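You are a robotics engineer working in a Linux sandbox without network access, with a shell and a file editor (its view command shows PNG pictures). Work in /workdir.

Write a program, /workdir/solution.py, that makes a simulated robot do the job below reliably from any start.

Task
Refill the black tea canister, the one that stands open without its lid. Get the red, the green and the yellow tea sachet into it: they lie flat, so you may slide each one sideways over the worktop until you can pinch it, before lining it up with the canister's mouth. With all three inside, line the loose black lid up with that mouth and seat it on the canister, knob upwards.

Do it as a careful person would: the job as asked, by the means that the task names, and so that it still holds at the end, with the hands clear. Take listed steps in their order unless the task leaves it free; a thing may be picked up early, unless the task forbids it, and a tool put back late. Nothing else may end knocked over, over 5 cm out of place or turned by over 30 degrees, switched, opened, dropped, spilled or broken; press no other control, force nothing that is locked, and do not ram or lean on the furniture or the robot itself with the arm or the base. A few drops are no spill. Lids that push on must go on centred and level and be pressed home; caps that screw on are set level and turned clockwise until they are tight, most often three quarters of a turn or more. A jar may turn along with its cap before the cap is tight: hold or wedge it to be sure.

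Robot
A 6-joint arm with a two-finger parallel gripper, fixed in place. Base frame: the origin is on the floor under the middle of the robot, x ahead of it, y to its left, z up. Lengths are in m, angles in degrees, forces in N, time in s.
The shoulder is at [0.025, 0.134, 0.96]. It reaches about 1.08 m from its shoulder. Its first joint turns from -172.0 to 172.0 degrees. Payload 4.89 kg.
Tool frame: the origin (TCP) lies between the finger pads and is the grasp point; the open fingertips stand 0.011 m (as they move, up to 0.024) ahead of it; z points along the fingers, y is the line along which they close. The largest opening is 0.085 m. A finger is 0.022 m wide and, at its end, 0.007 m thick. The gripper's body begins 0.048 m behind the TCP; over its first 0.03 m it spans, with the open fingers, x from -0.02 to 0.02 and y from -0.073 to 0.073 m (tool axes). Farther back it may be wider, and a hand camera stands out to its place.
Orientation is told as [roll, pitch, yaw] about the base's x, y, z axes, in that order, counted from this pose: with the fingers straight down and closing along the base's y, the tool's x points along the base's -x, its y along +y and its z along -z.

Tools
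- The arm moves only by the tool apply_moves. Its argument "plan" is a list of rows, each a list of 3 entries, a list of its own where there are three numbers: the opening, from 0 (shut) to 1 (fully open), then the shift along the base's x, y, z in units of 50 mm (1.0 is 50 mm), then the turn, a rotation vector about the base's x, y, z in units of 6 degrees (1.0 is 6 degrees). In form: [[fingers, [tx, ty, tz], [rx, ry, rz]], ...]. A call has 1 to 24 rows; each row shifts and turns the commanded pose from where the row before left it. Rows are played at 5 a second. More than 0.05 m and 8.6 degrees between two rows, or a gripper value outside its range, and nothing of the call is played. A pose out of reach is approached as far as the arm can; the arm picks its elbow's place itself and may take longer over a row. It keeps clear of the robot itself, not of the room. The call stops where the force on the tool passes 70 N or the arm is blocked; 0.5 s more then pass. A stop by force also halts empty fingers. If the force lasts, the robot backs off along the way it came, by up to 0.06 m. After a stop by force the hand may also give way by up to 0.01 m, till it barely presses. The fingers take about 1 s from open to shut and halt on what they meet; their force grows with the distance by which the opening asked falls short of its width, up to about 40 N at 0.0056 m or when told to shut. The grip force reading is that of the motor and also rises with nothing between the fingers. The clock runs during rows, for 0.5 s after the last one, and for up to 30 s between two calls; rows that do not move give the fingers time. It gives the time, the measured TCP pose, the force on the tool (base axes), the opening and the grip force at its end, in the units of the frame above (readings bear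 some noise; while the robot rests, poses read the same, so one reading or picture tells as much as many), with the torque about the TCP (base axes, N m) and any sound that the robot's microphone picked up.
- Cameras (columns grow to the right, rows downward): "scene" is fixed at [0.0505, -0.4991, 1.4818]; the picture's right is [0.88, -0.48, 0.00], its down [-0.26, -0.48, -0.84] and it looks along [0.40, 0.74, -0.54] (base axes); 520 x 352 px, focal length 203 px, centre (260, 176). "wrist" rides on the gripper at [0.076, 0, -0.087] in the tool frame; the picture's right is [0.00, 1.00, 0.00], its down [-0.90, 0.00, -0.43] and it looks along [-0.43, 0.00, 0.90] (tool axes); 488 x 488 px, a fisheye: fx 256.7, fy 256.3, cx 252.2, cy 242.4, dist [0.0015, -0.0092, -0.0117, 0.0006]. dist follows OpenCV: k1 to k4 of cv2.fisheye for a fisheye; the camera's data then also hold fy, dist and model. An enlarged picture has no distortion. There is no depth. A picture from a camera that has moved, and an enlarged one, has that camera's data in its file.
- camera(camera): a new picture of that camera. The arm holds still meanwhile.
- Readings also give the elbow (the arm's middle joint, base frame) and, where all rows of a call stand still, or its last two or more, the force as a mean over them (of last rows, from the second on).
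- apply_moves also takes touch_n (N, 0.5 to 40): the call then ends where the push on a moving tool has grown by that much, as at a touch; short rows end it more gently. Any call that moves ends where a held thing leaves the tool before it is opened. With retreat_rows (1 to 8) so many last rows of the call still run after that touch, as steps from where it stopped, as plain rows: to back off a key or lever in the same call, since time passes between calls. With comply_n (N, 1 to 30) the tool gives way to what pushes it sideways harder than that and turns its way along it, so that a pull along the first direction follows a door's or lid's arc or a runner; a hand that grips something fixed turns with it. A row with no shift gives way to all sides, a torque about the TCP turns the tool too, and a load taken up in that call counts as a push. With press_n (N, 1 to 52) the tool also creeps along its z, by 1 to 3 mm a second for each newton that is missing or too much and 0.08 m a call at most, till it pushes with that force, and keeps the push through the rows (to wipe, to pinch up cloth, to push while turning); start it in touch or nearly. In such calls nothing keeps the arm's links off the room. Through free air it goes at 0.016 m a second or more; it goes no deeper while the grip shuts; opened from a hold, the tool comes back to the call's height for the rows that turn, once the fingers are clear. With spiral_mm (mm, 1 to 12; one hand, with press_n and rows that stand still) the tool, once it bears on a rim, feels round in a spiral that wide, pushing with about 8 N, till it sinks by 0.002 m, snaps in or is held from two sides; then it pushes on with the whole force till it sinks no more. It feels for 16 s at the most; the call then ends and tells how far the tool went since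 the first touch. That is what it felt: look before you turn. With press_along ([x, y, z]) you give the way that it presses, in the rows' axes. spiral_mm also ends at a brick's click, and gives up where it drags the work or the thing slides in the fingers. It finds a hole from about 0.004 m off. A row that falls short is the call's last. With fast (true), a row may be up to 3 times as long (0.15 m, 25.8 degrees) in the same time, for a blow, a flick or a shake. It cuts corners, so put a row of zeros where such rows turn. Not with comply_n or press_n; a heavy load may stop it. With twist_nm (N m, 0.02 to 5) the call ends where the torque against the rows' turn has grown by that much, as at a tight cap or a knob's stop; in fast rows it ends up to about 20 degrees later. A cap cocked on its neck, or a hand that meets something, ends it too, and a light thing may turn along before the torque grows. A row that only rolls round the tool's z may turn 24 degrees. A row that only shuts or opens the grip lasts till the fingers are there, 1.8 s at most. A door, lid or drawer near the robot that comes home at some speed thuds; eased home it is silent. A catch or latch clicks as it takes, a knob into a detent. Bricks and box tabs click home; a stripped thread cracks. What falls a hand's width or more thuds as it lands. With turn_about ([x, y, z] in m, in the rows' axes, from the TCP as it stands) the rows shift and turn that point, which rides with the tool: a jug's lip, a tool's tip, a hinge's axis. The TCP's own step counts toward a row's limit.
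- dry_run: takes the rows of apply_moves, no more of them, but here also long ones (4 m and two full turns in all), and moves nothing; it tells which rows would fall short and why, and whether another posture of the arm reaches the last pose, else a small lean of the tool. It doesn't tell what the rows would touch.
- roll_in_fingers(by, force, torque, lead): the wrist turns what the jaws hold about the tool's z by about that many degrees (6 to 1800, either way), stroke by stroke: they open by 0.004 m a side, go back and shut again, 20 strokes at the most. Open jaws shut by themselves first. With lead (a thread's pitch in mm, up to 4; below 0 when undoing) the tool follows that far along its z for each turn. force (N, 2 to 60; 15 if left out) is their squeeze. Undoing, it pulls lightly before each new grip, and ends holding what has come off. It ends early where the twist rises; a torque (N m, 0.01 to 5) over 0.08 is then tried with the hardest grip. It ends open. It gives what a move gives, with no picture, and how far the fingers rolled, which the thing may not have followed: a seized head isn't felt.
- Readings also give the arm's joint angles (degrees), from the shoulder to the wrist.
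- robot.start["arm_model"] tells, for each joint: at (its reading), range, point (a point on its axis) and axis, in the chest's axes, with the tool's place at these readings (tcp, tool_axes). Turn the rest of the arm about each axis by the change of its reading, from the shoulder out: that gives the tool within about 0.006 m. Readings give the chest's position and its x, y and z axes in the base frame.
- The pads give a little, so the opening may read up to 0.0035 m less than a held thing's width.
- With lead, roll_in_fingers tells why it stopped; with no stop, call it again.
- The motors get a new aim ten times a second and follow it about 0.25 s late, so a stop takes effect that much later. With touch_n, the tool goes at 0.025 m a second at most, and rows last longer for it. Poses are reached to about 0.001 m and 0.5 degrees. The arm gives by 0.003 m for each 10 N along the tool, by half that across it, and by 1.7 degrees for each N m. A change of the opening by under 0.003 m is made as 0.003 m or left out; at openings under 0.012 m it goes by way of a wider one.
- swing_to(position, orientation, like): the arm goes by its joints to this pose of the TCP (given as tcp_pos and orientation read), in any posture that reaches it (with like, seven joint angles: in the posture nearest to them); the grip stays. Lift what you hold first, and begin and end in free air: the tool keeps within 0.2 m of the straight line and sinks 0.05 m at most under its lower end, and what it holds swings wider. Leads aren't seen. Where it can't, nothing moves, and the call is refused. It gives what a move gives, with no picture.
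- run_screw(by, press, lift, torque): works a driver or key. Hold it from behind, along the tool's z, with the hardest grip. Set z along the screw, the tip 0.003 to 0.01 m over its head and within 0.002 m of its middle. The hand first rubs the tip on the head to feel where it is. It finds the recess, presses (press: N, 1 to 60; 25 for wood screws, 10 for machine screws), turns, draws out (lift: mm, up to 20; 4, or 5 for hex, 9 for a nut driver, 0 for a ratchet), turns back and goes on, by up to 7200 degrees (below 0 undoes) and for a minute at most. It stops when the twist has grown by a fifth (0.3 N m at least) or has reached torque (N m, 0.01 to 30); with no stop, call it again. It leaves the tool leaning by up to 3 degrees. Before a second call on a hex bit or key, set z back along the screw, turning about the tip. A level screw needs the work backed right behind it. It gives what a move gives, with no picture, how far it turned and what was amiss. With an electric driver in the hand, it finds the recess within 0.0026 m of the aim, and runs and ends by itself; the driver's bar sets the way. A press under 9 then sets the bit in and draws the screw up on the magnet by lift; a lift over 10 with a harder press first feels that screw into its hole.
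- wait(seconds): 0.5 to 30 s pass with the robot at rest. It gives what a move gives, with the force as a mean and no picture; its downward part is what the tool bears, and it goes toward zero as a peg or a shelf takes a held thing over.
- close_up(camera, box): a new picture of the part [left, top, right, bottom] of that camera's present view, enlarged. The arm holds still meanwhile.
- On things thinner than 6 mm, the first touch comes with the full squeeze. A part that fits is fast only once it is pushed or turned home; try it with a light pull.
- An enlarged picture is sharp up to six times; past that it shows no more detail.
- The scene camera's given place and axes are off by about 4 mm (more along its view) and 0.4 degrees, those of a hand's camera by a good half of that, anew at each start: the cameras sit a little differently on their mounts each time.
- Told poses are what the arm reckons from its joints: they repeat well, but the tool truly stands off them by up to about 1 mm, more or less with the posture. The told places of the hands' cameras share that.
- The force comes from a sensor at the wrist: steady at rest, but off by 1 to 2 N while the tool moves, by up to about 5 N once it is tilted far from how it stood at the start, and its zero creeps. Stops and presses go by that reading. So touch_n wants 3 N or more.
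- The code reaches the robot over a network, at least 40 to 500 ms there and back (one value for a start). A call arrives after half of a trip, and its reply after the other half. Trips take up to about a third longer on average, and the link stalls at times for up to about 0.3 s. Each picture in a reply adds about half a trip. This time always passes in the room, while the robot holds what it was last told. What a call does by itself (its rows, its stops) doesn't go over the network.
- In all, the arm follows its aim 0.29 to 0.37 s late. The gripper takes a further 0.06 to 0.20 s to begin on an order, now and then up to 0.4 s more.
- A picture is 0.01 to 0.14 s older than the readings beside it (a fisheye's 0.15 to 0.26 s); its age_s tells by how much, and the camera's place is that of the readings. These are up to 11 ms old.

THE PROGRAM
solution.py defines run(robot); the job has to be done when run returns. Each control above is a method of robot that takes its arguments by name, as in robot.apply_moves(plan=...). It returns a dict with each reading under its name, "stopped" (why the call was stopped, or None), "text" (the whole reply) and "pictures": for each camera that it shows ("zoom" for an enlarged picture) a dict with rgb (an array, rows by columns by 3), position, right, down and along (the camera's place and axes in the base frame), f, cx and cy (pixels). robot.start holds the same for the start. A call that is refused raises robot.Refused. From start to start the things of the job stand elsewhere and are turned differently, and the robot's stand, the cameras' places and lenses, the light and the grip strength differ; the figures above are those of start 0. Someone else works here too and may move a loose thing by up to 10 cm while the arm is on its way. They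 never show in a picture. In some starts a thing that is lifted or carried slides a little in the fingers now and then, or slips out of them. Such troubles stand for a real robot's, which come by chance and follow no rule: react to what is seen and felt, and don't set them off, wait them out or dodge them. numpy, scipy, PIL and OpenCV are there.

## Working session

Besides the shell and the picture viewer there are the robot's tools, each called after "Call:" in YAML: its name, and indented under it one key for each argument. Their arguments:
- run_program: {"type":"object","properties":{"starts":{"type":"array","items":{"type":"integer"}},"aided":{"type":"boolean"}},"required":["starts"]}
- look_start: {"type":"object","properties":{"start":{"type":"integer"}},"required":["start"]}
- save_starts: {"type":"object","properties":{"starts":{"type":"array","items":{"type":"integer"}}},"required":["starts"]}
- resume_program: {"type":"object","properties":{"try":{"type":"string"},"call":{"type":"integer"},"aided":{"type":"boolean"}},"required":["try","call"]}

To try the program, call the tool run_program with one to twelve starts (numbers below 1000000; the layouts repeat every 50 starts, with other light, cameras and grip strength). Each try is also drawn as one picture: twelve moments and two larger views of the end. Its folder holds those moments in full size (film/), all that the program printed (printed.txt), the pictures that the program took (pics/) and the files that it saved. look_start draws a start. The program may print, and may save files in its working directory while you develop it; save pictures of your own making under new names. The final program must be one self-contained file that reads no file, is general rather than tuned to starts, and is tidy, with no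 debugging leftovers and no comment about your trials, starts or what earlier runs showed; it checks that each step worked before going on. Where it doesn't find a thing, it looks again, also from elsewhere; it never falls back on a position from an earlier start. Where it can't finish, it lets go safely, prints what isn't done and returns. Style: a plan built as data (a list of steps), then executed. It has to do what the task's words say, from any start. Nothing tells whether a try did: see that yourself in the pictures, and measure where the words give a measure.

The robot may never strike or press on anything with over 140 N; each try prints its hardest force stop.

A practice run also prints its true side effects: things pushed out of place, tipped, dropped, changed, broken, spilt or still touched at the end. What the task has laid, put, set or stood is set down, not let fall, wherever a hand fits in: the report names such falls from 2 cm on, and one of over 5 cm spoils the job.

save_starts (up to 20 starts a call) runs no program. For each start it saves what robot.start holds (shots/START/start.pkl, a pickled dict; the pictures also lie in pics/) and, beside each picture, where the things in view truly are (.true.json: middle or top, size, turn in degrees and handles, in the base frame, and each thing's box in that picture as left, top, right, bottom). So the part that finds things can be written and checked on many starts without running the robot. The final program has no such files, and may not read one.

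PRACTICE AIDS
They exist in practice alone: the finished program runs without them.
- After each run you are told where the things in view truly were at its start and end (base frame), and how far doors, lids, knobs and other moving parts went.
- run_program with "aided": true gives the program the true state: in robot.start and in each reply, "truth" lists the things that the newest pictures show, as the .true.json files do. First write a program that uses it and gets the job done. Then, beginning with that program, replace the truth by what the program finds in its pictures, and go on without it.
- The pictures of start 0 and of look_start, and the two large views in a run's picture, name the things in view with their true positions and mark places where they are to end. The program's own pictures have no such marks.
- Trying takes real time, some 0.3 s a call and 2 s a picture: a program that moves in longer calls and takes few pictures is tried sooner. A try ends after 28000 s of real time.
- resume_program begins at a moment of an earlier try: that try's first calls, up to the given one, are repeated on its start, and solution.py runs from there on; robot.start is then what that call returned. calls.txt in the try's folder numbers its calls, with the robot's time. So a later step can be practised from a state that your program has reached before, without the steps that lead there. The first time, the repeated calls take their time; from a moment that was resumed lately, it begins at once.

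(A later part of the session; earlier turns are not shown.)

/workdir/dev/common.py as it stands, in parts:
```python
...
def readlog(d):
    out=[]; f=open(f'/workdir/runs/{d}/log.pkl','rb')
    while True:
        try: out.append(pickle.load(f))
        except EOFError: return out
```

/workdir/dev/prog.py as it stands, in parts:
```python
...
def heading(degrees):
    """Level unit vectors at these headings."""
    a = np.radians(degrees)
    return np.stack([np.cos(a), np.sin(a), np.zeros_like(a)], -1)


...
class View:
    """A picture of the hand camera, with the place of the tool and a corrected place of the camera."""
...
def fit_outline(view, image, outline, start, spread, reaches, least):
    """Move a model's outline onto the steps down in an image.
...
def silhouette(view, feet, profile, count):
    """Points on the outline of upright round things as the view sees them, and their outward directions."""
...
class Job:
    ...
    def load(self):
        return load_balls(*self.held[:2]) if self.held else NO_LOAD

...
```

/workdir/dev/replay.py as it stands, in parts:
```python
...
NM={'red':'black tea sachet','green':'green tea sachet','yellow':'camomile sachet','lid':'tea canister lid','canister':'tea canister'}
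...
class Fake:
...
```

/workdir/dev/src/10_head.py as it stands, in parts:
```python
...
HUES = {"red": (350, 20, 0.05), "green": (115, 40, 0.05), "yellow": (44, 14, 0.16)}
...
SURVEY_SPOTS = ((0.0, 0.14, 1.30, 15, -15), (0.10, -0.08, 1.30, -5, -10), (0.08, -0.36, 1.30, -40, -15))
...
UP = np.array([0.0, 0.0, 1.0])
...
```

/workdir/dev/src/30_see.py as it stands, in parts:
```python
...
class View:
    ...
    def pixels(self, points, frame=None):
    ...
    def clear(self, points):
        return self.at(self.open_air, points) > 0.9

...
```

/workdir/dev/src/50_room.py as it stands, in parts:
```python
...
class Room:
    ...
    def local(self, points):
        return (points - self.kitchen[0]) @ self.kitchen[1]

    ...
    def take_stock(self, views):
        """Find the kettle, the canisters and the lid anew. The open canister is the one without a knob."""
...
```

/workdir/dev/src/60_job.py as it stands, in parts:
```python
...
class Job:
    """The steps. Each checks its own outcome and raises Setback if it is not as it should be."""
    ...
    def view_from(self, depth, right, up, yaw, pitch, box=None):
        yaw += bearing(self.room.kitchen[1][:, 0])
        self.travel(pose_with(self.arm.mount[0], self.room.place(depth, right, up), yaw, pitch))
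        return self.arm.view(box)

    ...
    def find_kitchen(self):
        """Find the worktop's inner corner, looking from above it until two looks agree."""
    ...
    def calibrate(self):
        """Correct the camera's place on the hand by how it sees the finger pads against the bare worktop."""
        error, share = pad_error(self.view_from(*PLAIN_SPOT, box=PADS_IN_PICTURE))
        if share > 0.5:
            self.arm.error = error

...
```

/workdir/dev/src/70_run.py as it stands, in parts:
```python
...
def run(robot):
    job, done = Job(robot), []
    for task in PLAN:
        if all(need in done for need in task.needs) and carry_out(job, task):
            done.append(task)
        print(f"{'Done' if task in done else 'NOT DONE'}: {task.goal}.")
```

```bash
cd /workdir/dev; cat tail.py; echo ------; cat replay.py; echo ------; cat seat.py; echo -----; cat t8.py; echo -----; cat t7.py; echo ----; cat t_plan.py; echo ----; cat common.py; echo; cat t6.py; cat pics.py; cat show.py; ls ../runs; nproc
```

```text
class Recorder:
    def __init__(s, robot):
        import pickle
        s.r=robot; s.start=robot.start; s.Refused=robot.Refused; s.f=open('log.pkl','wb'); s.p=pickle
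        s.p.dump(('start',{},robot.start),s.f); s.f.flush()
    def __getattr__(s, name):
        def call(**k):
            r=getattr(s.r,name)(**k); s.p.dump((name,k,r),s.f); s.f.flush(); return r
        return call
_run=run
def run(robot):
    _run(Recorder(robot))
------
"""replay.py run [n]: feed a recorded run to the present source; prints measuring errors where truth was recorded"""
import sys,time
from common import readlog
exec(open('prog.py').read())
np.set_printoptions(precision=1,suppress=True,linewidth=200)
NM={'red':'black tea sachet','green':'green tea sachet','yellow':'camomile sachet','lid':'tea canister lid','canister':'tea canister'}
class End(BaseException): pass
class Fake:
    class Refused(Exception): pass
    def __init__(s,L): s.L=L; s.start=L[0][2]; s.i=0; s.truth={}
    def __getattr__(s,name):
        def call(**k):
            s.i+=1
            if s.i>=len(s.L) or s.L[s.i][0]!=name: raise End(f'end at {s.i} {name}')
            r=s.L[s.i][2]
            if name=='camera': s.truth={t['name']:t for t in r.get('truth',[])}
            return r
        return call
def hooks(fake):
    ob,os_,ol=Job.measure_black,Job.measure_sachets,Job.measure_load
    def terr(name,p,view,dz):
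        t=fake.truth.get(NM[name])
        if not t: return ''
        y=view.tool[1][:,1]; A=np.array([np.cross(UP,y)*-1,y,UP]).T
        return ((p+dz*UP-t['centre'])@A*1000)
    def mb(s,view,name):
        ob(s,view,name); print('  ',fake.i,name,terr(name,s.room.feet[name],view,0.024 if name=='lid' else 0.0725),round(LAST[0],2))
    def ms(s,view,c):
        os_(s,view,c); print('  ',fake.i,c,terr(c,s.room.sachets[c][0],view,0))
    def ml(s,view):
        b=s.held.frame[0]; ol(s,view); n=s.held.name; print('  ',fake.i,'held',n,terr(n,view.tool[0]+view.tool[1]@s.held.frame[0],view,0.024*(n=='lid')),'prior',terr(n,view.tool[0]+view.tool[1]@b,view,0.024*(n=='lid')),round(LAST[0],2))
    Job.measure_black,Job.measure_sachets,Job.measure_load=mb,ms,ml
    return lambda: (setattr(Job,'measure_black',ob),setattr(Job,'measure_sachets',os_),setattr(Job,'measure_load',ol))
LAST=[0]; _fo=fit_outline
def fit_outline(*a,**k):
    r=_fo(*a,**k); LAST[0]=r[1]; return r
if __name__=='__main__':
  for d in sys.argv[1:]:
    print(d); f=Fake(readlog(d)); undo=hooks(f)
    try: run(f)
    except End as e: print(e)
    undo()
------
from common import *
import sys
for d in sys.argv[1:]:
    L=readlog(d)
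    for i,(n,k,r) in enumerate(L):
        if k.get('touch_n')==5 and r['stopped'] and 0.03<r['opening']<0.04 or k.get('spiral_mm'):
            T={t['name']:np.array(t['centre']) for t in r['truth']}; P={t['name']:np.array(t['centre']) for t in L[i-1][2]['truth']}
            print(d,i,'spiral' if k.get('spiral_mm') else 'touch',np.round((T['tea canister lid']-T['tea canister'])*1000-[0,0,89]),'before',np.round((P['tea canister lid']-P['tea canister'])[:2]*1000),r['orientation'],str(r['stopped'])[18:60] if k.get('spiral_mm') else '')
-----
exec(open('replay.py').read().split("if __name__")[0])
import glob,pickle
def allviews(d):
    L=readlog(d); arm=Arm(Fake(L)); i=[i for i,l in enumerate(L) if l[0]=='close_up'][0]; out=[]
    for j,(n,k,r) in enumerate(L):
        if 'opening' in r: op=r
        if j==i: arm.error,sh=pad_error(View(r['pictures']['zoom'],op,arm.mount,arm.error))
        if n=='camera' and j>i: out.append((j,op,r))
    return arm,out,sh
if __name__=='__main__':
  for d in ['011_start0','011_start2']+['013_start%d'%k for k in(10,27,18,13,1,32,31)]:
    arm,V,sh=allviews(d); print(d,arm.error[:3]*1000,np.degrees(arm.error[3:]),round(sh,2)); R={'canister':[],'lid':[]}
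    for j,op,r in V:
        T={t['name']:np.array(t['centre']) for t in r['truth']}; v=None
        for nm,dz in(('canister',0.072),('lid',0.024)):
            if NM[nm] not in T or op['grip_force']>3 and op['opening']>0.01: continue
            f=T[NM[nm]].copy()
            if abs(f[2]-dz-TOP)>0.002: continue
            f[2]=TOP; v=v or View(r['pictures']['wrist'],op,arm.mount,arm.error)
            dv=f+PROFILES[nm][-1][1]*UP-v.eye
            if np.hypot(*dv[:2])/-dv[2]>0.45 or not v.clear(f+0.03*UP): continue
            x,s=fit_outline(v,-np.sqrt(v.value),lambda x: silhouette(v,np.append(x[:2],TOP),np.array(PROFILES[nm])+(x[2],0),90),np.append(f[:2],0),np.array([.03,.03,.01]),(0.01,0.004,0.003),0.13)
            if s>0.55: R[nm].append(f"d{-dv[2]:.2f} r{x[2]*1000:.1f} s{s:.1f}")
    for nm in R: print('   ',nm,' | '.join(R[nm][:6]))
-----
exec(open('replay.py').read().split("if __name__")[0])
for d,ix in (('011_start0',(28,46,67)),('011_start2',(29,))):
    L=readlog(d); arm=Arm(Fake(L))
    for i in ix:
        v=View(L[i][2]['pictures']['wrist'],L[i-1][2],arm.mount,arm.error); f=np.array([t for t in L[i][2]['truth'] if t['name']=='tea canister'][0]['centre']); f[2]=TOP
        print(d,i,[round(float(glow_inside(v,f,c)),1) for c in HUES])
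for d in ['010_start%d'%k for k in (2,3,6,19,22,27,29,32)]:
    L=readlog(d); arm=Arm(Fake(L)); i=len(L)-2
    v=View(L[i][2]['pictures']['wrist'],L[i-1][2],arm.mount,arm.error); f=np.array([t for t in L[i][2]['truth'] if t['name']=='tea canister'][0]['centre']); f[2]=TOP
    print(d,'empty',[round(float(glow_inside(v,f,c)),1) for c in HUES])
----
from common import load
import time,sys
exec(open('prog.py').read())
np.set_printoptions(precision=2,suppress=True,linewidth=200)
NM={'red':'black tea sachet','green':'green tea sachet','yellow':'camomile sachet'}
class Fake:
    def __init__(s,st): s.start=st
def room_of(k):
    s,T=load(k); arm=Arm(Fake(s)); r=Room(); (o,ax),c=find_corner(arm.first_view)
    ax=np.array([heading(45.),heading(-45.),UP]).T; l=o@ax; l[0]=0.53+0.05*round((l[0]-0.53)/0.05); l[1]=0.282+0.05*round((l[1]-0.28)/0.05); r.kitchen=(ax@l,ax)
    r.feet={'closed 1':r.place(0.47,0.02,TOP),'closed 2':r.place(0.48,0.17,TOP),'kettle':r.place(0.215,0.345,TOP)}
    for a,b in(('canister','tea canister'),('lid','tea canister lid')):
        if b in T: r.feet[a]=np.append(T[b]['centre'][:2],TOP)
    for c_,n in NM.items():
        if n in T: r.sachets[c_]=(np.append(T[n]['centre'][:2],TOP+0.0025),Rotation.from_euler('z',T[n]['yaw'],degrees=True).as_matrix())
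    return r,arm,c
def spare(r,w,skip):
    return r.spare(np.vstack([between(a,b,0.02,10) for a,b in zip(w.poses,w.poses[1:])]),w.opening,w.load,skip).min()*1000
if __name__=='__main__':
  for k in range(35):
    r,arm,c=room_of(k); line=f'{k:2d} {c:.2f}'; t0=time.time()
    for col in list(r.sachets):
        w=r.cheapest(pinch_ways(col,r.sachets[col]),col)
        if w is None: line+=' | NONE'; r.sachets.pop(col); continue
        g=w.poses[2]; line+=f' | {w.opening*1000:.0f} y{g[3]:.0f} p{g[4]:.0f} s{spare(r,w,col):.0f}'
        fr=in_hand(r.sachets.pop(col),g); ld=load_balls(col,fr)
        m=r.cheapest(mouth_ways(r,fr[0],ld,0.062,(0,10,20,30,40,50),(0.09,),g[3]))
        if m is None: line+=' NOMOUTH'; continue
        try: line+=f' >{m.poses[0][3]:.0f},{m.poses[0][4]:.0f} r{len(r.route(shifted(g,0.03*UP),m.poses[0],0.062,ld))}'
        except Setback: line+=' NOROUTE'
    ps=[]
    for p in (0,10,20,30,40):
        fr=in_hand((np.zeros(3),np.eye(3)),knob_pose(np.zeros(3),0,p))
        if r.cheapest(mouth_ways(r,fr[0],load_balls('lid',fr),0.038,(p,),LID_STOPS,0),'lid',least=0.008): ps.append(p)
    w=r.cheapest(knob_ways(r.feet['lid'],ps),'lid') if 'lid' in r.feet else 0
    print(line,'| lid',ps[:1],w and f"y{w.poses[2][3]:.0f} p{w.poses[2][4]:.0f} s{spare(r,w,'lid'):.0f}",f'{time.time()-t0:.1f}')
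----
import numpy as np, cv2, json, pickle, glob
def project(p, P):
    P=np.asarray(P,float)
    d=P-np.asarray(p['position'])
    x=d@np.asarray(p['right']); y=d@np.asarray(p['down']); z=d@np.asarray(p['along'])
    if p.get('model')=='fisheye':
        r=np.hypot(x,y); th=np.arctan2(r,z); k=p['dist']
        td=th*(1+k[0]*th**2+k[1]*th**4+k[2]*th**6+k[3]*th**8)
        s=td/np.maximum(r,1e-9)
        u=p['cx']+p['f']*x*s; v=p['cy']+p['fy']*y*s
        bad=th>1.3
    else:
        u=p['cx']+p['f']*x/z; v=p['cy']+p.get('fy',p['f'])*y/z; bad=z<=0
    u=np.where(bad,-1e4,u); v=np.where(bad,-1e4,v)
    return np.stack([u,v],-1)
def ortho(p,z,x0,x1,y0,y1,res):
    xs=np.arange(x1,x0,-res); ys=np.arange(y1,y0,-res)
    X,Y=np.meshgrid(xs,ys,indexing='ij')
    uv=project(p,np.stack([X,Y,np.full_like(X,z)],-1)).astype(np.float32)
    return cv2.remap(p['rgb'],uv[...,0],uv[...,1],cv2.INTER_CUBIC)
def load(n):
    s=pickle.load(open(f'/workdir/shots/{n}/start.pkl','rb'))
    T={}
    for c in ('scene','wrist'):
        for t in json.load(open(f'/workdir/shots/{n}/pics/000_{c}.true.json'))['things']: T[t['name']]=t
    return s,T
def rays(p,uv):
    uv=np.asarray(uv,float)
    a=(uv[...,0]-p['cx'])/p['f']; b=(uv[...,1]-p['cy'])/p.get('fy',p['f'])
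    if p.get('model')=='fisheye':
        td=np.hypot(a,b); th=td.copy(); k=p['dist']
        for _ in range(12): th=td/(1+k[0]*th**2+k[1]*th**4+k[2]*th**6+k[3]*th**8)
        s=np.sin(th)/np.maximum(td,1e-9); a,b,c=a*s,b*s,np.cos(th)
    else: c=np.ones_like(a)
    d=a[...,None]*p['right']+b[...,None]*p['down']+c[...,None]*p['along']
    return d/np.linalg.norm(d,axis=-1,keepdims=True)
def onplane(p,uv,z):
    d=rays(p,uv); return p['position']+d*((z-p['position'][2])/d[...,2])[...,None]
def pk(f): return list(pickle.load(open(f,'rb'))['pictures'].values())[0]
def tri(obs):
    A=np.zeros((3,3)); b=np.zeros(3)
    for p,uv in obs:
        d=rays(p,uv); M=np.eye(3)-np.outer(d,d); A+=M; b+=M@p['position']
    return np.linalg.solve(A,b)
def readlog(d):
    out=[]; f=open(f'/workdir/runs/{d}/log.pkl','rb')
    while True:
        try: out.append(pickle.load(f))
        except EOFError: return out

exec(open('t_plan.py').read().split("if __name__")[0])
def why(r,w,skip):
    poses=np.vstack([between(a,b,0.02,10) for a,b in zip(w.poses,w.poses[1:])])
    st,roll,links=arm_posture(poses); balls=np.vstack([hand_balls(w.opening),w.load]); rad=np.append(balls[:,3],np.full(links.shape[1],LINK_RADIUS))
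    P=np.hstack([placed(balls,poses),links]); out={'reach':(REACH-st.max())/2,'roll':(ROLL_LIMIT-abs(roll).max())/500}
    for i,b in enumerate(FITTINGS): out[['wall','cup','sink','tap'][i]]=(box_gap(r.local(P),*b)-rad).min()
    for n,f in r.feet.items():
        if n!=skip: out[n]=min((cone_gap(P,f,*c)-rad).min() for c in KEEP_OUT[n.split()[0]])
    for n,(o,ax) in r.sachets.items():
        if n!=skip: out[n]=(box_gap((P-o)@ax,-SACHET/2,SACHET/2)-0.002-rad).min()
    return {k:round(float(v)*1000) for k,v in out.items() if v<0.004}
if __name__=='__main__':
 for k,nm in((10,'yellow'),(29,'red'),(24,'lid'),(27,'green'),(18,'red')):
    r,arm,c=room_of(k); print(k,{n:r.local(f)[:2] for n,f in list(r.feet.items())[3:]},{n:r.local(f[0])[:2] for n,f in r.sachets.items()},r.kitchen[0]@r.kitchen[1])
    ws=list(knob_ways(r.feet['lid'],(30,40,50)) if nm=='lid' else pinch_ways(nm,r.sachets[nm]))
    ws.sort(key=lambda w:-spare(r,w,nm)); seen=set()
    for w in ws:
        if w.poses[2][3] in seen: continue
        seen.add(w.poses[2][3]); print('   ',w.poses[2][3:],w.opening,why(r,w,nm))
        if len(seen)>2: break
"""pics.py cols size gamma run:idx,idx ..."""
import sys
from common import *
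cols,size,gam=int(sys.argv[1]),int(sys.argv[2]),float(sys.argv[3]); ims=[]
for a in sys.argv[4:]:
    d,ix=a.split(':'); L=readlog(d); P=[i for i,l in enumerate(L) if l[0] in('camera','close_up')]
    for i in (P if ix=='all' else P[int(ix[:-1]):] if ix.endswith('+') else [min(P,key=lambda j:abs(j-int(x))) for x in ix.split(',')]):
        im=list(L[i][2]['pictures'].values())[0]['rgb'][...,::-1]; im=cv2.resize(im,(size,size),interpolation=cv2.INTER_AREA if size<488 else cv2.INTER_CUBIC)
        im=(255*(im/255.)**gam).astype(np.uint8).copy(); cv2.putText(im,f'{d[9:]}:{i}',(3,14),0,0.5,(0,255,255),1); ims.append(im)
while len(ims)%cols: ims.append(np.zeros_like(ims[0]))
cv2.imwrite('a.png',np.vstack([np.hstack(ims[i:i+cols]) for i in range(0,len(ims),cols)]))
import sys
from common import *
L=readlog(sys.argv[1]); a=int(sys.argv[2]) if len(sys.argv)>2 else 0; b=int(sys.argv[3]) if len(sys.argv)>3 else 999
for i,(n,k,r) in enumerate(L):
    if not a<=i<=b: continue
    if 'tcp_pos' in r:
        print(i,r['clock'],len(k.get('plan',[])),{x[:6]:y for x,y in k.items() if x not in('plan','press_along')} or '',r['tcp_pos'],r['orientation'][1:],'F',r['force'][2],'op',r['opening'],r['grip_force'],(r.get('stopped') or '')[:int(sys.argv[4]) if len(sys.argv)>4 else 20])
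    else: print(i,n)
002_start1
005_start5
006_start5
007_start5
008_start5
009_start1
009_start10
009_start13
009_start18
010_start11
010_start17
010_start19
010_start2
010_start22
010_start27
010_start29
010_start3
010_start32
010_start6
011_start0
011_start2
012_start2
013_start1
013_start10
013_start13
013_start18
013_start27
013_start29
013_start31
013_start32
2
```

```bash
cd /workdir/dev; cat > t9.py <<'EOF'
from common import *
import sys
np.set_printoptions(precision=2,suppress=True,linewidth=200)
for d in sys.argv[1:]:
    L=readlog(d)
    for i,(n,k,r) in enumerate(L):
        if k.get('touch_n')==5 and r['stopped'] and 0.03<r['opening']<0.04:
            T={t['name']:np.array(t['centre']) for t in r['truth']}; p=L[i-1][2]
            off=(T['tea canister lid']-T['tea canister'])*1000-[0,0,89]
            F=np.array(r['force'])-p['force']; M=np.array(r['moment'])-p['moment']
            c=np.array([-M[1],M[0]])/max(F[2],0.1)
            print(d,i,'off',off,'F',F,'M',M,'contact',c*1000,'tcp-lid',(np.array(r['tcp_pos'])-T['tea canister lid'])*1000,r['orientation'])
            print('     ',r['stopped'])
EOF
python3 t9.py 011_start0 012_start2 013_start{1,10,18,27,32}; python3 seat.py 011_start0 012_start2 013_start{1,10,18,27,32}
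```

```text
011_start0 83 off [1. 0. 7.] F [-0.7 -0.2  1.5] M [-0.04  0.05  0.02] contact [-33.33 -26.67] tcp-lid [-1.8 -2.5 25. ] [0.1, 29.8, -134.9]
      stopped in row 7: the force on the tool changed by as much as was asked; the commanded pose now lies on the row's line, as far along as the tool got
011_start0 83 touch [1. 0. 7.] before [2. 1.] [0.1, 29.8, -134.9] 
011_start0 84 spiral [-1. -1. -0.] before [1. 0.] [-0.2, 30.6, -136.7]  it sank and bears again, or is held from Traceback (most recent call last):
  File "/workdir/dev/t9.py", line 5, in <module>
    L=readlog(d)
  File "/workdir/dev/common.py", line 46, in readlog
    out=[]; f=open(f'/workdir/runs/{d}/log.pkl','rb')
              ~~~~^^^^^^^^^^^^^^^^^^^^^^^^^^^^^^^^^^^
FileNotFoundError: [Errno 2] No such file or directory: '/workdir/runs/012_start2/log.pkl'
Traceback (most recent call last):
  File "/workdir/dev/seat.py", line 4, in <module>
    L=readlog(d)
  File "/workdir/dev/common.py", line 46, in readlog
    out=[]; f=open(f'/workdir/runs/{d}/log.pkl','rb')
              ~~~~^^^^^^^^^^^^^^^^^^^^^^^^^^^^^^^^^^^
FileNotFoundError: [Errno 2] No such file or directory: '/workdir/runs/012_start2/log.pkl'
```

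```bash
cd /workdir/dev; python3 t9.py 013_start{1,10,18,27,32} | grep -v stopped; python3 seat.py 013_start{1,10,18,27,32}; time python3 replay.py 011_start0 013_start{1,10,18,27,32,13} | grep -E "start|lid|canister|end"
```

```text
013_start1 94 off [0. 2. 4.] F [-0.4 -0.4 -0.2] M [-0.12 -0.01  0.  ] contact [  100. -1200.] tcp-lid [-0.1 -4.2 24.2] [-0.1, 20.3, -104.8]
013_start10 93 off [ 0.  1. -0.] F [-1.8  0.7  2. ] M [-0.15 -0.28 -0.04] contact [140. -75.] tcp-lid [ 0.3 -1.6 23.8] [-0.1, 10.0, -90.1]
013_start18 92 off [ 0.  1. -0.] F [0.6 0.4 0.9] M [ 0.01 -0.01  0.01] contact [11.11 11.11] tcp-lid [ 0.2  0.2 23.8] [0.1, 10.0, -44.9]
013_start27 132 off [ 4. -1.  7.] F [0.1 0.2 1. ] M [0.01 0.06 0.  ] contact [-60.  10.] tcp-lid [-3.3  0.2 44.4] [-0.2, 29.9, 179.6]
013_start27 142 off [-2.  1.  1.] F [0.6 0.  0.6] M [-0.01  0.05  0.01] contact [-83.33 -16.67] tcp-lid [-2.9 -0.3 45.1] [0.0, 29.7, 179.9]
013_start32 78 off [0. 1. 4.] F [-0.2 -1.8  1.8] M [ 0.06 -0.02 -0.01] contact [11.11 33.33] tcp-lid [ 0.2 -2.4 24.8] [-0.3, 20.6, -90.2]
013_start1 94 touch [0. 2. 4.] before [1. 2.] [-0.1, 20.3, -104.8] 
013_start1 95 spiral [-2.  1. -1.] before [0. 2.] [-0.3, 20.2, -104.6] 
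013_start10 93 touch [ 0.  1. -0.] before [0. 1.] [-0.1, 10.0, -90.1] 
013_start18 92 touch [ 0.  1. -0.] before [0. 1.] [0.1, 10.0, -44.9] 
013_start27 132 touch [ 4. -1.  7.] before [3. 0.] [-0.2, 29.9, 179.6] 
013_start27 133 spiral [ 6. -2.  5.] before [ 4. -1.] [-0.5, 29.9, 178.6] 
013_start27 142 touch [-2.  1.  1.] before [-2.  2.] [0.0, 29.7, 179.9] 
013_start27 143 spiral [ 1.  0. -1.] before [-2.  1.] [-0.3, 30.0, -179.9] 
013_start32 78 touch [0. 1. 4.] before [1. 2.] [-0.3, 20.6, -90.2] 
013_start32 79 spiral [ 0. -1. -0.] before [0. 1.] [-0.1, 20.2, -90.0] 
011_start0
   22 canister [-0.8  0.6  0.5] 0.57
end at 28 apply_moves
013_start1
   37 canister [-2.  -0.6  0.5] 0.63
Done: the red sachet is in the canister.
   56 canister [-0.3  1.4  0.5] 0.61
Done: the green sachet is in the canister.
   74 canister [-1.2  0.2  0.5] 0.54
Done: the yellow sachet is in the canister.
   82 lid [-0.9  0.5 -0. ] 0.57
   85 lid [ 0.8  0.1 -0. ] 0.52
   90 held lid [ 0.6 -0.1  1.4] prior [0.8 0.3 0.2] 0.64
   92 held lid [-0.  -0.2  0.8] prior [-0.  -0.3  0.9] 0.46
   92 canister [-1.6  0.7  0.5] 0.54
Done: the lid is seated.
013_start10
   22 canister [ 0.2 -0.3  0.5] 0.92
Done: the red sachet is in the canister.
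   42 canister [-0.9 -0.8  0.5] 1.0
Done: the green sachet is in the canister.
   73 canister [ 0.3 -0.5  0.5] 0.98
Done: the yellow sachet is in the canister.
   81 lid [ 0.3  0.7 -0. ] 0.48
   84 lid [ 1.2 -0.1 -0. ] 0.66
   89 held lid [ 1.  -0.6  0.4] prior [ 1.2 -0.2  0.3] 0.62
   91 held lid [ 0.3 -0.4  0.5] prior [ 0.1 -0.5  0.6] 0.47
   91 canister [-0.1 -0.1  0.5] 0.76
Done: the lid is seated.
013_start18
   23 canister [-1.1  0.7  0.5] 0.59
Done: the red sachet is in the canister.
   41 canister [-0.4  0.6  0.5] 0.52
Done: the green sachet is in the canister.
   59 canister [-1.5  0.4  0.5] 0.62
Done: the yellow sachet is in the canister.
   80 lid [-0.3 -1.  -0. ] 0.41
   83 lid [-0.1 -1.  -0. ] 0.8
   88 held lid [-0.1 -0.1  1.2] prior [-0.2  0.4  0.6] 0.6
   90 held lid [-0.9 -0.3  0.4] prior [-0.7 -0.2  0.3] 0.37
   90 canister [-1.8  0.2  0.5] 0.53
Done: the lid is seated.
013_start27
   28 canister [-3.1 -0.8  0.5] 0.43
Done: the red sachet is in the canister.
   69 canister [-3.  -1.   0.5] 0.44
Done: the green sachet is in the canister.
   107 canister [-3.3 -0.3  0.5] 0.44
Done: the yellow sachet is in the canister.
   115 lid [-2.2  0.4 -0. ] 0.48
   118 lid [-0.6  0.6  0. ] 0.64
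   126 held lid [-1.  -1.2  1.1] prior [-1.5 -0.4 20. ] 0.57
   128 held lid [-0.7 -0.9  1.7] prior [-0.8 -1.   1.6] 0.52
   130 held lid [-1.1 -0.3  1.2] prior [-1.  -0.3  1.1] 0.44
   130 canister [-3.7  0.   0.5] 0.43
Setback: the lid sits on the rim.
   138 held lid [-5.2 -0.1  0.6] prior [ 2.1 -1.5  1. ] 0.5
   140 held lid [-5.7 -0.3  1. ] prior [-5.4 -0.3  0.4] 0.41
   140 canister [-3.1 -1.3  0.5] 0.36
Done: the lid is seated.
013_start32
   22 canister [-1.7  1.   0.5] 0.58
Done: the red sachet is in the canister.
   40 canister [-2.2 -0.6  0.5] 0.6
Done: the green sachet is in the canister.
   58 canister [-2.1 -0.6  0.5] 0.62
Done: the yellow sachet is in the canister.
   66 lid [-1.7 -1.1 -0. ] 0.42
   69 lid [-0.1 -1.  -0. ] 0.62
   74 held lid [-0.7 -0.   1. ] prior [-1.1  0.2  0.4] 0.51
   76 held lid [-0.2 -0.3  0.6] prior [-0.2 -0.3  0.7] 0.41
   76 canister [-2.   0.4  0.5] 0.42
Done: the lid is seated.
013_start13
   40 canister [0.1 0.4 0.5] 0.83
Done: the red sachet is in the canister.
   58 canister [-0.5  0.2  0.5] 0.77
Done: the green sachet is in the canister.
   77 canister [-0.8 -0.4  0.5] 0.94
Done: the yellow sachet is in the canister.
Setback: the lid's outline is not clear.
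Setback: the lid's outline is not clear.
Setback: the lid's outline is not clear.
Setback: the lid's outline is not clear.
Setback: the lid's outline is not clear.
Setback: the lid's outline is not clear.
NOT DONE: the lid is seated.
real	2m37.129s
user	2m28.210s
sys	0m9.870s
```

```bash
cd /workdir/dev; cat > grab.py <<'EOF'
"""grab.py out runs...: store the views that the black-thing fits were run on, with the truth"""
exec(open('replay.py').read().split("if __name__")[0])
import pickle,io,contextlib
S=[]
ob,ol,op=Job.measure_black,Job.measure_load,Job.peek
def tr(f,name):
    t=f.truth.get(NM[name]); return None if t is None else np.array(t['centre'])-UP*(0.024 if name=='lid' else 0.072)
def mb(s,view,name):
    S.append((d,F.i,name,dict(view.__dict__),s.room.feet[name].copy(),tr(F,name))); ob(s,view,name)
def ml(s,view):
    if s.held.name=='lid':
        v=dict(view.__dict__); v['open_air']=v['open_air'].copy(); S.append((d,F.i,'held',v,view.tool[0]+view.tool[1]@s.held.frame[0],tr(F,'lid')))
    ol(s,view)
def pk(s):
    view=op(s); S.append((d,F.i,'peek',dict(view.__dict__),s.room.feet['canister'].copy(),tr(F,'canister'),[c for c in HUES if NM[c] in F.truth and np.linalg.norm(np.array(F.truth[NM[c]]['centre'][:2])-s.room.feet['canister'][:2])<0.04],set(s.inside))); return view
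Job.measure_black,Job.measure_load,Job.peek=mb,ml,pk
for d in sys.argv[2:]:
    F=Fake(readlog(d))
    with contextlib.redirect_stdout(io.StringIO()):
        try: run(F)
        except End as e: pass
pickle.dump(S,open(sys.argv[1],'wb')); print(len(S))
EOF
(python3 grab.py g1.pkl 013_start{1,10,18,31} & python3 grab.py g2.pkl 013_start{27,32,13} 011_start0 011_start2; wait); ls -la g*.pkl
```

```text
39
41
-rw-r--r-- 1 agent agent 211046735 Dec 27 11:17 g1.pkl
-rw-r--r-- 1 agent agent 200089414 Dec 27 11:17 g2.pkl
```

```bash
cd /workdir/dev; cat > t10.py <<'EOF'
exec(open('prog.py').read())
import pickle
np.set_printoptions(precision=1,suppress=True,linewidth=200,sign=' ')
def views():
    for f in('g1.pkl','g2.pkl'):
        for s in pickle.load(open(f,'rb')):
            v=View.__new__(View); v.__dict__.update(s[3]); yield s[:3]+(v,)+s[4:]
def err(v,p,t):
    y=v.tool[1][:,1]; A=np.array([-np.cross(UP,y),y,UP]).T; return (p-t)@A*1000
if __name__=='__main__':
  for d,i,nm,v,prior,t,*rest in sorted(views(),key=lambda s:(s[2] in('lid','held'),s[0],s[1])):
    if t is None: continue
    prof=np.array(((0.0685,0.015),(0.0583,0.145)) if nm in('canister','peek') else ((0.060,0.0105),))
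    dist=np.linalg.norm(prior+prof[-1,1]*UP-v.eye); out=f'{d[4:]:8s}{i:4d} {nm:9s} d{dist:.2f}'
    for sp in (1e-5,0.002):
        x,s=fit_outline(v,-np.sqrt(v.value),lambda x: silhouette(v,x[:3],prof+(x[3]-0.003*dist,0),90),np.append(prior,0),np.array([.03,.03,0.002 if nm=='held' else 1e-5,sp]),(0.012,0.005,0.002),0.13)
        out+=f' | {err(v,x[:3],t)} r{x[3]*1000:5.1f} s{s:.2f}'
    print(out)
EOF
python3 t10.py
```

```text
start0    22 canister  d0.19 | [ 0.   0.8 -0. ] r -0.0 s0.60 | [-0.1  0.8 -0. ] r -0.1 s0.60
start1    37 canister  d0.17 | [-1.8 -0.  -0. ] r -0.0 s0.98 | [-1.8 -0.  -0. ] r -0.1 s0.98
start1    43 peek      d0.18 | [-1.7 -0.2  0. ] r -0.0 s1.00 | [-1.6 -0.2  0. ] r -0.1 s1.00
start1    56 canister  d0.17 | [ 0.   0.6  0. ] r  0.0 s0.92 | [ 0.1  0.6  0. ] r  0.0 s0.92
start1    62 peek      d0.18 | [-0.   0.6  0. ] r -0.0 s0.88 | [-0.   0.5  0. ] r -0.0 s0.88
start1    74 canister  d0.17 | [-0.7  0.8  0. ] r  0.0 s0.99 | [-0.7  0.8  0. ] r  0.0 s0.99
start1    80 peek      d0.18 | [-0.7  0.8  0. ] r  0.0 s0.96 | [-0.7  0.8  0. ] r  0.0 s0.97
start1    92 canister  d0.19 | [-0.7  0.9  0. ] r  0.0 s0.69 | [-0.6  0.9  0. ] r  0.1 s0.69
start10   22 canister  d0.17 | [ 0.8 -0.1 -0. ] r -0.0 s0.78 | [ 0.3 -0.3 -0. ] r -0.6 s0.92
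start10   28 peek      d0.17 | [-0.2 -0.1  0. ] r -0.4 s0.93 | [-0.1 -0.1  0. ] r -0.4 s0.93
start10   42 canister  d0.17 | [-0.9 -0.8  0. ] r -0.6 s1.00 | [-0.9 -0.8  0. ] r -0.6 s1.00
start10   48 peek      d0.17 | [-1.1 -0.3  0. ] r -0.5 s1.00 | [-1.1 -0.3  0. ] r -0.6 s1.00
start10   73 canister  d0.17 | [ 0.7 -0.6  0. ] r -0.0 s0.90 | [ 0.3 -0.6  0. ] r -0.5 s0.98
start10   79 peek      d0.17 | [ 0.3 -0.7  0. ] r -0.4 s1.00 | [ 0.3 -0.7  0. ] r -0.4 s1.00
start10   91 canister  d0.17 | [ 0.7 -0.   0. ] r -0.0 s0.69 | [ 0.1 -0.2  0. ] r -0.5 s0.76
start13   40 canister  d0.17 | [ 0.3  0.2 -0. ] r -0.4 s0.88 | [ 0.3  0.2 -0. ] r -0.4 s0.88
start13   46 peek      d0.17 | [ 0.  0.  0.] r -0.3 s0.79 | [ 0.  0.  0.] r -0.3 s0.80
start13   58 canister  d0.17 | [ 0.2  0.6  0. ] r -0.0 s0.74 | [-0.3  0.3  0. ] r -0.5 s0.77
start13   64 peek      d0.17 | [-0.3  0.4  0. ] r -0.4 s0.87 | [-0.3  0.4  0. ] r -0.4 s0.87
start13   77 canister  d0.17 | [-1.3 -0.1  0. ] r -0.0 s0.87 | [-0.9 -0.3  0. ] r -0.5 s0.94
start13   83 peek      d0.17 | [-1.  -0.5  0. ] r -0.5 s0.97 | [-1.  -0.5  0. ] r -0.5 s0.97
start18   23 canister  d0.16 | [-0.8 -0.2 -0. ] r -0.0 s0.86 | [-0.8 -0.2 -0. ] r -0.0 s0.87
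start18   29 peek      d0.17 | [-0.8 -0.5 -0. ] r -0.0 s0.81 | [-0.8 -0.5  0. ] r -0.1 s0.81
start18   41 canister  d0.16 | [-0.9 -0.2  0. ] r -0.0 s0.69 | [-0.1  1.4  0. ] r -1.4 s0.57
start18   47 peek      d0.17 | [-0.8 -0.4  0. ] r -0.0 s0.82 | [-0.8 -0.4  0. ] r -0.1 s0.82
start18   59 canister  d0.16 | [-0.9 -0.3  0. ] r -0.0 s0.84 | [-0.9 -0.3  0. ] r -0.1 s0.84
start18   78 peek      d0.17 | [-0.2 -0.4 -0. ] r -0.0 s0.66 | [-0.3 -0.5 -0. ] r -0.2 s0.66
start18   90 canister  d0.17 | [-1.  -0.4 -0. ] r  0.0 s0.64 | [-0.9 -0.4 -0. ] r  0.0 s0.64
start27   28 canister  d0.19 | [-2.7  0.3  0. ] r  0.0 s0.58 | [-2.1  0.4 -0. ] r  0.5 s0.58
start27   34 peek      d0.17 | [-0.7  0.   0. ] r  0.3 s0.76 | [-0.7  0.  -0. ] r  0.3 s0.76
start27   69 canister  d0.20 | [-2.6 -0.   0. ] r  0.0 s0.53 | [-3.2 -1.5  0. ] r -1.2 s0.51
start27   75 peek      d0.17 | [-1.   0.1 -0. ] r  0.3 s0.77 | [-1.   0.1 -0. ] r  0.4 s0.77
start27  107 canister  d0.20 | [-2.7  0.6  0. ] r  0.0 s0.59 | [-2.1  0.6 -0. ] r  0.5 s0.60
start27  113 peek      d0.17 | [-0.7 -0.   0. ] r  0.3 s0.76 | [-0.7 -0.1  0. ] r  0.3 s0.76
start27  130 canister  d0.21 | [-2.8 -0.1  0. ] r  0.0 s0.61 | [-2.3 -0.2  0. ] r  0.4 s0.62
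start27  140 canister  d0.21 | [-3.2 -0.1  0. ] r  0.0 s0.57 | [-2.7 -0.1  0. ] r  0.4 s0.58
start31   81 canister  d0.19 | [-0.2  1.6  0. ] r  0.0 s0.67 | [ 0.1  1.6 -0. ] r  0.3 s0.68
start31   87 peek      d0.17 | [ 1.1  1.7  0. ] r  0.4 s0.82 | [ 1.1  1.7  0. ] r  0.4 s0.82
start31  102 canister  d0.20 | [ 0.2  1.4  0. ] r  0.0 s0.62 | [ 0.5  1.3  0. ] r  0.3 s0.62
start31  108 peek      d0.17 | [ 1.2  1.3  0. ] r  0.3 s0.66 | [ 1.2  1.2  0. ] r  0.3 s0.66
start31  120 canister  d0.21 | [ 0.2  1.5  0. ] r  0.0 s0.62 | [ 0.6  1.4  0. ] r  0.3 s0.62
start31  126 peek      d0.17 | [ 1.3  1.2  0. ] r  0.3 s0.66 | [ 1.3  1.2  0. ] r  0.3 s0.67
start32   22 canister  d0.17 | [-1.1  0.4 -0. ] r  0.0 s0.89 | [-1.1  0.4 -0. ] r  0.0 s0.89
start32   28 peek      d0.18 | [-0.7  0.1  0. ] r -0.0 s0.99 | [-0.8  0.1  0. ] r -0.0 s0.99
start32   40 canister  d0.17 | [-1.4 -0.6  0. ] r -0.0 s0.89 | [-1.4 -0.6  0. ] r -0.0 s0.90
start32   46 peek      d0.18 | [-1.4 -0.7  0. ] r -0.0 s1.00 | [-1.3 -0.7  0. ] r -0.0 s1.00
start32   58 canister  d0.17 | [-1.3 -0.6  0. ] r -0.0 s0.87 | [-1.3 -0.6  0. ] r -0.1 s0.87
start32   64 peek      d0.18 | [-1.3 -0.4  0. ] r -0.0 s1.00 | [-1.3 -0.4  0. ] r -0.1 s1.00
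start32   76 canister  d0.19 | [-1.4 -0.3  0. ] r  0.0 s0.59 | [-1.4 -0.3  0. ] r  0.1 s0.59
start1    82 lid       d0.31 | [-1.   0.5 -0. ] r -0.0 s0.52 | [-0.3  0.1 -0. ] r -0.7 s0.64
start1    85 lid       d0.20 | [ 0.6  0.5 -0. ] r -0.0 s0.52 | [ 0.8  0.1 -0. ] r -0.4 s0.52
start1    90 held      d0.16 | [ 1.  -0.1  0.1] r -0.0 s0.64 | [ 0.9 -0.1  0.3] r -0.1 s0.64
start1    92 held      d0.16 | [ 0.3 -0.2 -0.5] r -0.0 s0.46 | [-0.  -0.2  0.8] r -0.5 s0.46
start10   81 lid       d0.31 | [ 0.3  0.8 -0. ] r -0.0 s0.46 | [ 1.  -0.1 -0. ] r -1.0 s0.49
start10   84 lid       d0.19 | [ 1.1  0.4 -0. ] r -0.0 s0.52 | [ 1.1 -0.1 -0. ] r -0.6 s0.66
start10   89 held      d0.15 | [ 1.6 -0.6 -0.9] r -0.0 s0.61 | [ 1.  -0.7  0.3] r -0.5 s0.61
start10   91 held      d0.15 | [ 0.9 -0.4 -0.8] r -0.0 s0.47 | [ 0.3 -0.5  0.5] r -0.6 s0.47
start13   87 lid       d0.32 | [ 0.9 -0.6 -0. ] r -0.0 s0.17 | [-0.  -0.4 -0. ] r -1.0 s0.29
start13  100 lid       d0.32 | [ 1.  -0.7 -0. ] r -0.0 s0.20 | [-0.1 -0.5 -0. ] r -1.0 s0.30
start13  112 lid       d0.32 | [ 0.4  1.2 -0. ] r -0.0 s0.19 | [-0.3 -0.6 -0. ] r -1.1 s0.29
start13  124 lid       d0.32 | [ 0.9 -0.2 -0. ] r -0.0 s0.18 | [-0.2 -0.5 -0. ] r -1.0 s0.29
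start13  136 lid       d0.32 | [ 0.6  1.3 -0. ] r -0.0 s0.20 | [-0.1 -0.6 -0. ] r -1.0 s0.29
start13  148 lid       d0.32 | [ 0.5  1.2 -0. ] r -0.0 s0.18 | [-0.2 -0.4 -0. ] r -0.9 s0.26
start18   80 lid       d0.30 | [-1.2 -1.4 -0. ] r -0.9 s0.59 | [-1.2 -1.4 -0. ] r -0.9 s0.59
start18   83 lid       d0.19 | [ 0.4 -1.1 -0. ] r -0.0 s0.66 | [-0.1 -1.  -0. ] r -0.6 s0.80
start18   88 held      d0.15 | [ 0.5 -0.  -0. ] r -0.0 s0.59 | [ 0.2 -0.1  0.7] r -0.3 s0.59
start18   90 held      d0.15 | [-0.4 -0.3 -0.9] r -0.0 s0.37 | [-0.8 -0.3  0.2] r -0.5 s0.37
start27  115 lid       d0.31 | [-2.2  0.4 -0. ] r -0.0 s0.43 | [-1.8  0.  -0. ] r -0.6 s0.56
start27  118 lid       d0.20 | [-0.6  0.4 -0. ] r -0.0 s0.64 | [-0.6  0.5 -0. ] r -0.1 s0.64
start27  126 held      d0.15 | [-0.9 -1.2 -0.5] r -0.0 s0.57 | [-2.7 -1.1 20. ] r -7.0 s0.57
start27  128 held      d0.17 | [-0.6 -0.9  0.3] r -0.0 s0.52 | [-0.7 -0.9  1.6] r -0.4 s0.52
start27  130 held      d0.17 | [-1.  -0.3 -0.2] r -0.0 s0.46 | [-1.1 -0.3  1.1] r -0.4 s0.46
start27  138 held      d0.17 | [-5.1 -0.1 -0.8] r -0.0 s0.50 | [-5.2 -0.1  1.1] r -0.7 s0.50
start27  140 held      d0.17 | [-5.7 -0.3 -0.4] r -0.0 s0.41 | [-5.7 -0.3  0.5] r -0.3 s0.41
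start31  128 lid       d0.31 | [ 1.2  0.6 -0. ] r -0.0 s0.57 | [ 1.1  0.3 -0. ] r -0.3 s0.59
start31  131 lid       d0.21 | [ 0.9  1.3  0. ] r  0.0 s0.70 | [ 1.1  1.5  0. ] r  0.3 s0.70
start32   66 lid       d0.31 | [-1.8 -1.1 -0. ] r -0.0 s0.37 | [-1.1 -1.3 -0. ] r -0.7 s0.58
start32   69 lid       d0.20 | [-0.1 -1.  -0. ] r -0.5 s0.62 | [-0.1 -1.  -0. ] r -0.5 s0.62
start32   74 held      d0.16 | [-0.3 -0.  -0.3] r -0.0 s0.51 | [-0.5 -0.   0.4] r -0.3 s0.51
start32   76 held      d0.15 | [ 0.2 -0.3 -0.7] r -0.0 s0.41 | [-0.2 -0.4  0.6] r -0.5 s0.41
```

```bash
cd /workdir/dev; cat > t11.py <<'EOF'
exec(open('t10.py').read().split("if __name__")[0])
import sys
want=[tuple(a.split(':')) for a in sys.argv[1:]]; ims={}
for d,i,nm,v,prior,t,*rest in views():
    key=(d[9:],str(i),nm)
    if key not in want: continue
    prof=np.array(((0.0685,0.015),(0.0583,0.145)) if nm in('canister','peek') else ((0.060,0.0105),))
    dist=np.linalg.norm(prior+prof[-1,1]*UP-v.eye)
    P,_=silhouette(v,t,prof-(0.003*dist,0),90); uv=v.pixels(P); c=uv.mean(0); h=np.ptp(uv,axis=0).max()/2+15; S=640/(2*h)
    M=np.array([[S,0,320-S*c[0]],[0,S,320-S*c[1]]]); im=cv2.warpAffine(v.data['rgb'][...,::-1],M,(640,640),flags=cv2.INTER_CUBIC)
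    im=(255*(im/255.)**0.6).astype(np.uint8).copy()
    for p,ok in zip(uv@M[:,:2].T+M[:,2],v.clear(P)): cv2.circle(im,tuple(np.round(p).astype(int)),1,(0,0,255) if ok else (255,128,0),-1)
    cv2.putText(im,':'.join(key)+f' eye {np.round((v.eye-t)*1000)}',(3,14),0,0.5,(0,255,255),1); ims[key]=im
L=[ims[k] for k in want]
while len(L)%2: L.append(L[0]*0)
cv2.imwrite('a.png',np.vstack([np.hstack(L[i:i+2]) for i in range(0,len(L),2)]))
EOF
rm -f a.png; python3 t11.py 27:130:canister 27:138:held 13:87:lid 32:76:canister
```

```text
(no output)
```

View /workdir/dev/a.png

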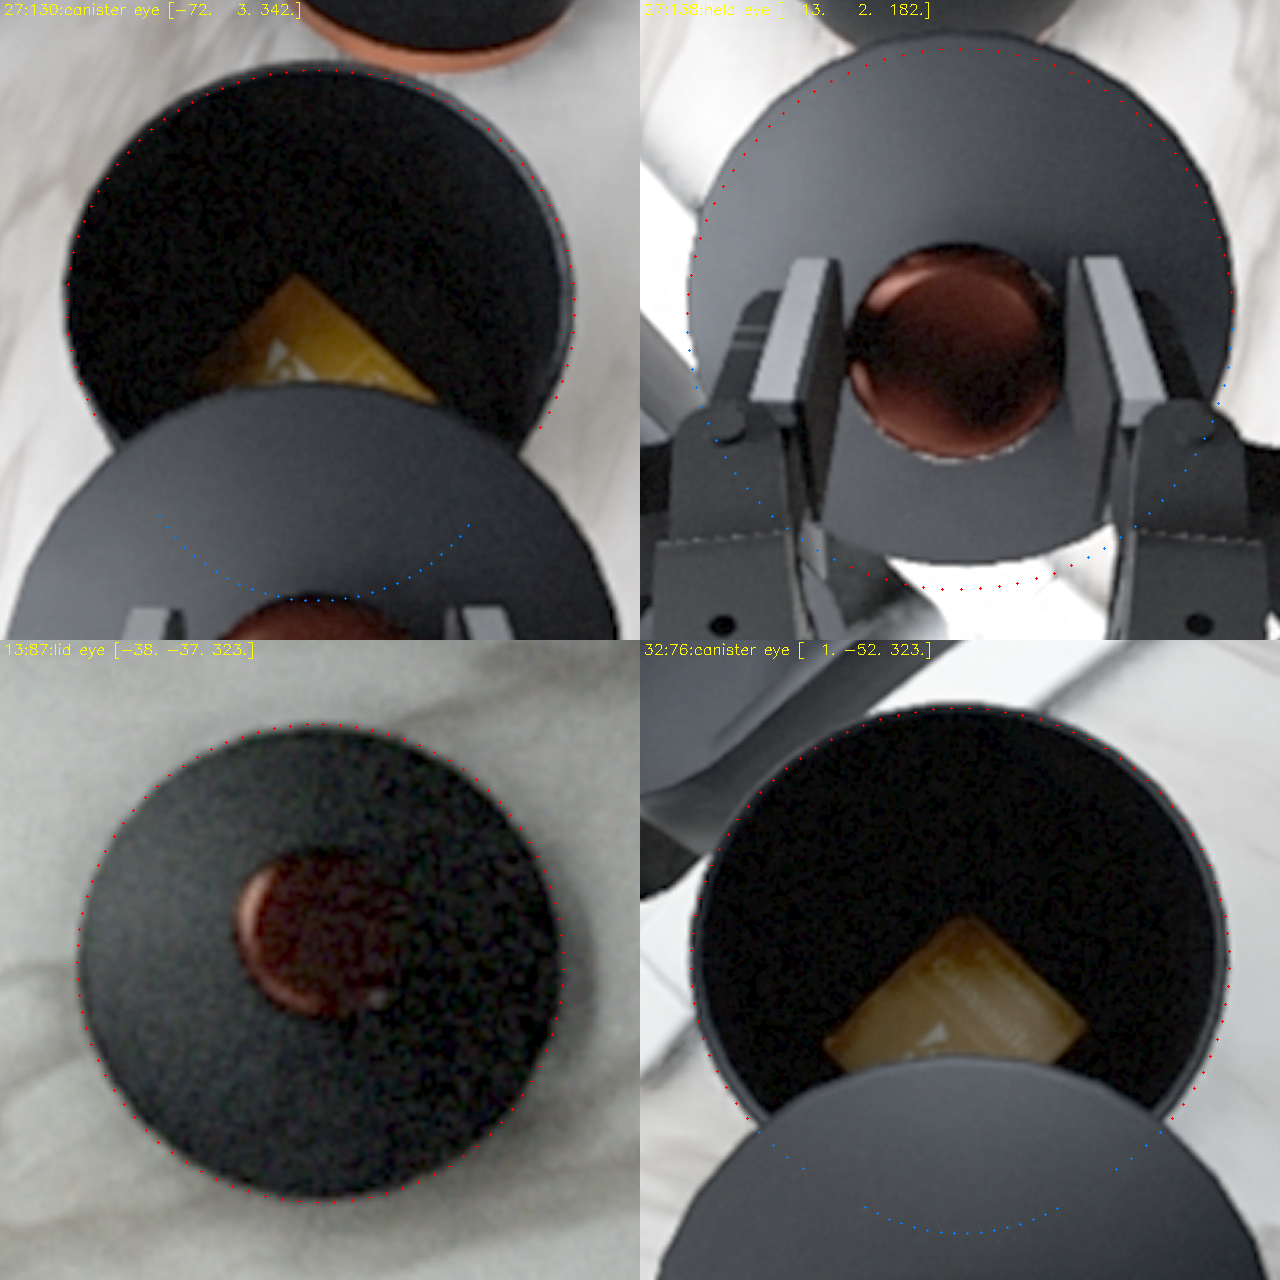

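```bash
cd /workdir/dev; python3 show.py 013_start31 0 16 | cut -c1-130; cat > t12.py <<'EOF'
exec(open('t8.py').read().split("if __name__")[0])
ims=[]
for d,ix in (('013_start31',(1,3)),('013_start1',(1,2)),('013_start27',(1,2))):
    L=readlog(d); f=Fake(L); job=Job(f); job.find_kitchen(); job.calibrate(); 
    V=[job.view_from(*s) for s in SURVEY_SPOTS]; job.room.take_stock(V); r=job.room
    print(d,{k:r.local(v)[:2]*1000 for k,v in r.feet.items()},[t for t in L[0][2]['truth'] if 'kettle' in t['name']])
    for v in (V[0],job.arm.first_view):
        foot=r.feet['kettle']; uv=v.pixels(foot+0.1*UP); S=500/260 if v is V[0] else 500/170
        M=np.array([[S,0,250-S*uv[0]],[0,S,250-S*uv[1]]]); im=cv2.warpAffine(v.data['rgb'][...,::-1],M,(500,500),flags=cv2.INTER_CUBIC); im=(255*(im/255.)**0.5).astype(np.uint8).copy()
        for rad,h in ((0.118,0),(0.1,0.25)):
            for p in v.pixels(foot+rad*heading(np.arange(0,360,5.))+h*UP)@M[:,:2].T+M[:,2]: cv2.circle(im,tuple(np.round(p).astype(int)),1,(0,0,255) if h else (255,0,0),-1)
        ims.append(im)
cv2.imwrite('a.png',np.vstack([np.hstack(ims[0::2]),np.hstack(ims[1::2])]))
EOF
rm -f a.png; python3 t12.py
```

```text
0 0.0 0  [0.4696, 0.0657, 1.2707] [0.0, 0.0] F 0.0 op 0.0852 0.1 
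1 3.6 10  [0.4344, 0.2749, 1.2734] [0.1, 20.1] F 0.5 op 0.0852 0.1 
2 camera
3 9.1 15  [0.6417, 0.0198, 1.0336] [-0.1, -45.2] F 0.2 op 0.0852 0.1 
4 close_up
5 15.9 22  [0.7923, 0.2272, 1.2349] [-15.1, 59.8] F 1.5 op 0.0852 0.0 
6 camera
7 19.7 10  [0.728, 0.429, 1.2279] [-9.8, 40.2] F 0.3 op 0.0852 0.0 
8 camera
9 23.5 10  [0.5424, 0.5628, 1.2361] [-15.3, 4.9] F 1.7 op 0.0852 0.0 
10 camera
11 34.2 23  [0.5542, 0.3879, 1.1199] [0.3, -121.1] F 0.5 op 0.0852 0.1 
12 camera
13 38.0 5  [0.5542, 0.3879, 1.1199] [0.3, -121.1] F 0.6 op 0.0752 0.1 
14 46.1 7 {'touch_': 6} [0.5561, 0.39, 0.9547] [-0.1, -120.6] F 0.5 op 0.0752 0.2 
15 camera
16 49.9 6  [0.5558, 0.3899, 0.9366] [-0.1, -121.1] F 0.6 op 0.0752 0.1 Traceback (most recent call last):
  File "/workdir/dev/t12.py", line 1, in <module>
    exec(open('t8.py').read().split("if __name__")[0])
    ~~~~^^^^^^^^^^^^^^^^^^^^^^^^^^^^^^^^^^^^^^^^^^^^^^
  File "<string>", line 1
    exec(open('replay.py').read().split("
                                        ^
SyntaxError: unterminated string literal (detected at line 1)
```

View /workdir/dev/a.png

```text
The path /workdir/dev/a.png does not exist. Please provide a valid path.
```

```bash
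cd /workdir/dev; sed -i "1s/.*/exec(open('replay.py').read().split('if __na'+'me')[0])/" t12.py; rm -f a.png; python3 t12.py
```

```text
013_start31 {'kettle': array([214.9, 339.4]), 'closed 2': array([475.2, 169.7]), 'closed 3': array([468.3,  16.9]), 'lid': array([102.5, 166.7]), 'canister': array([ 349.3, -172.8])} []
013_start1 {'kettle': array([203.6, 339.4]), 'closed 2': array([463.8,  22.6]), 'closed 3': array([475.2, 169.7]), 'lid': array([208.2, 148.1]), 'canister': array([ 209. , -142.7])} []
013_start27 {'kettle': array([214.9, 339.4]), 'closed 2': array([472.2,  19.7]), 'closed 3': array([475.2, 169.7]), 'lid': array([221.4, 129.1]), 'canister': array([ 352.9, -172.4])} []
```

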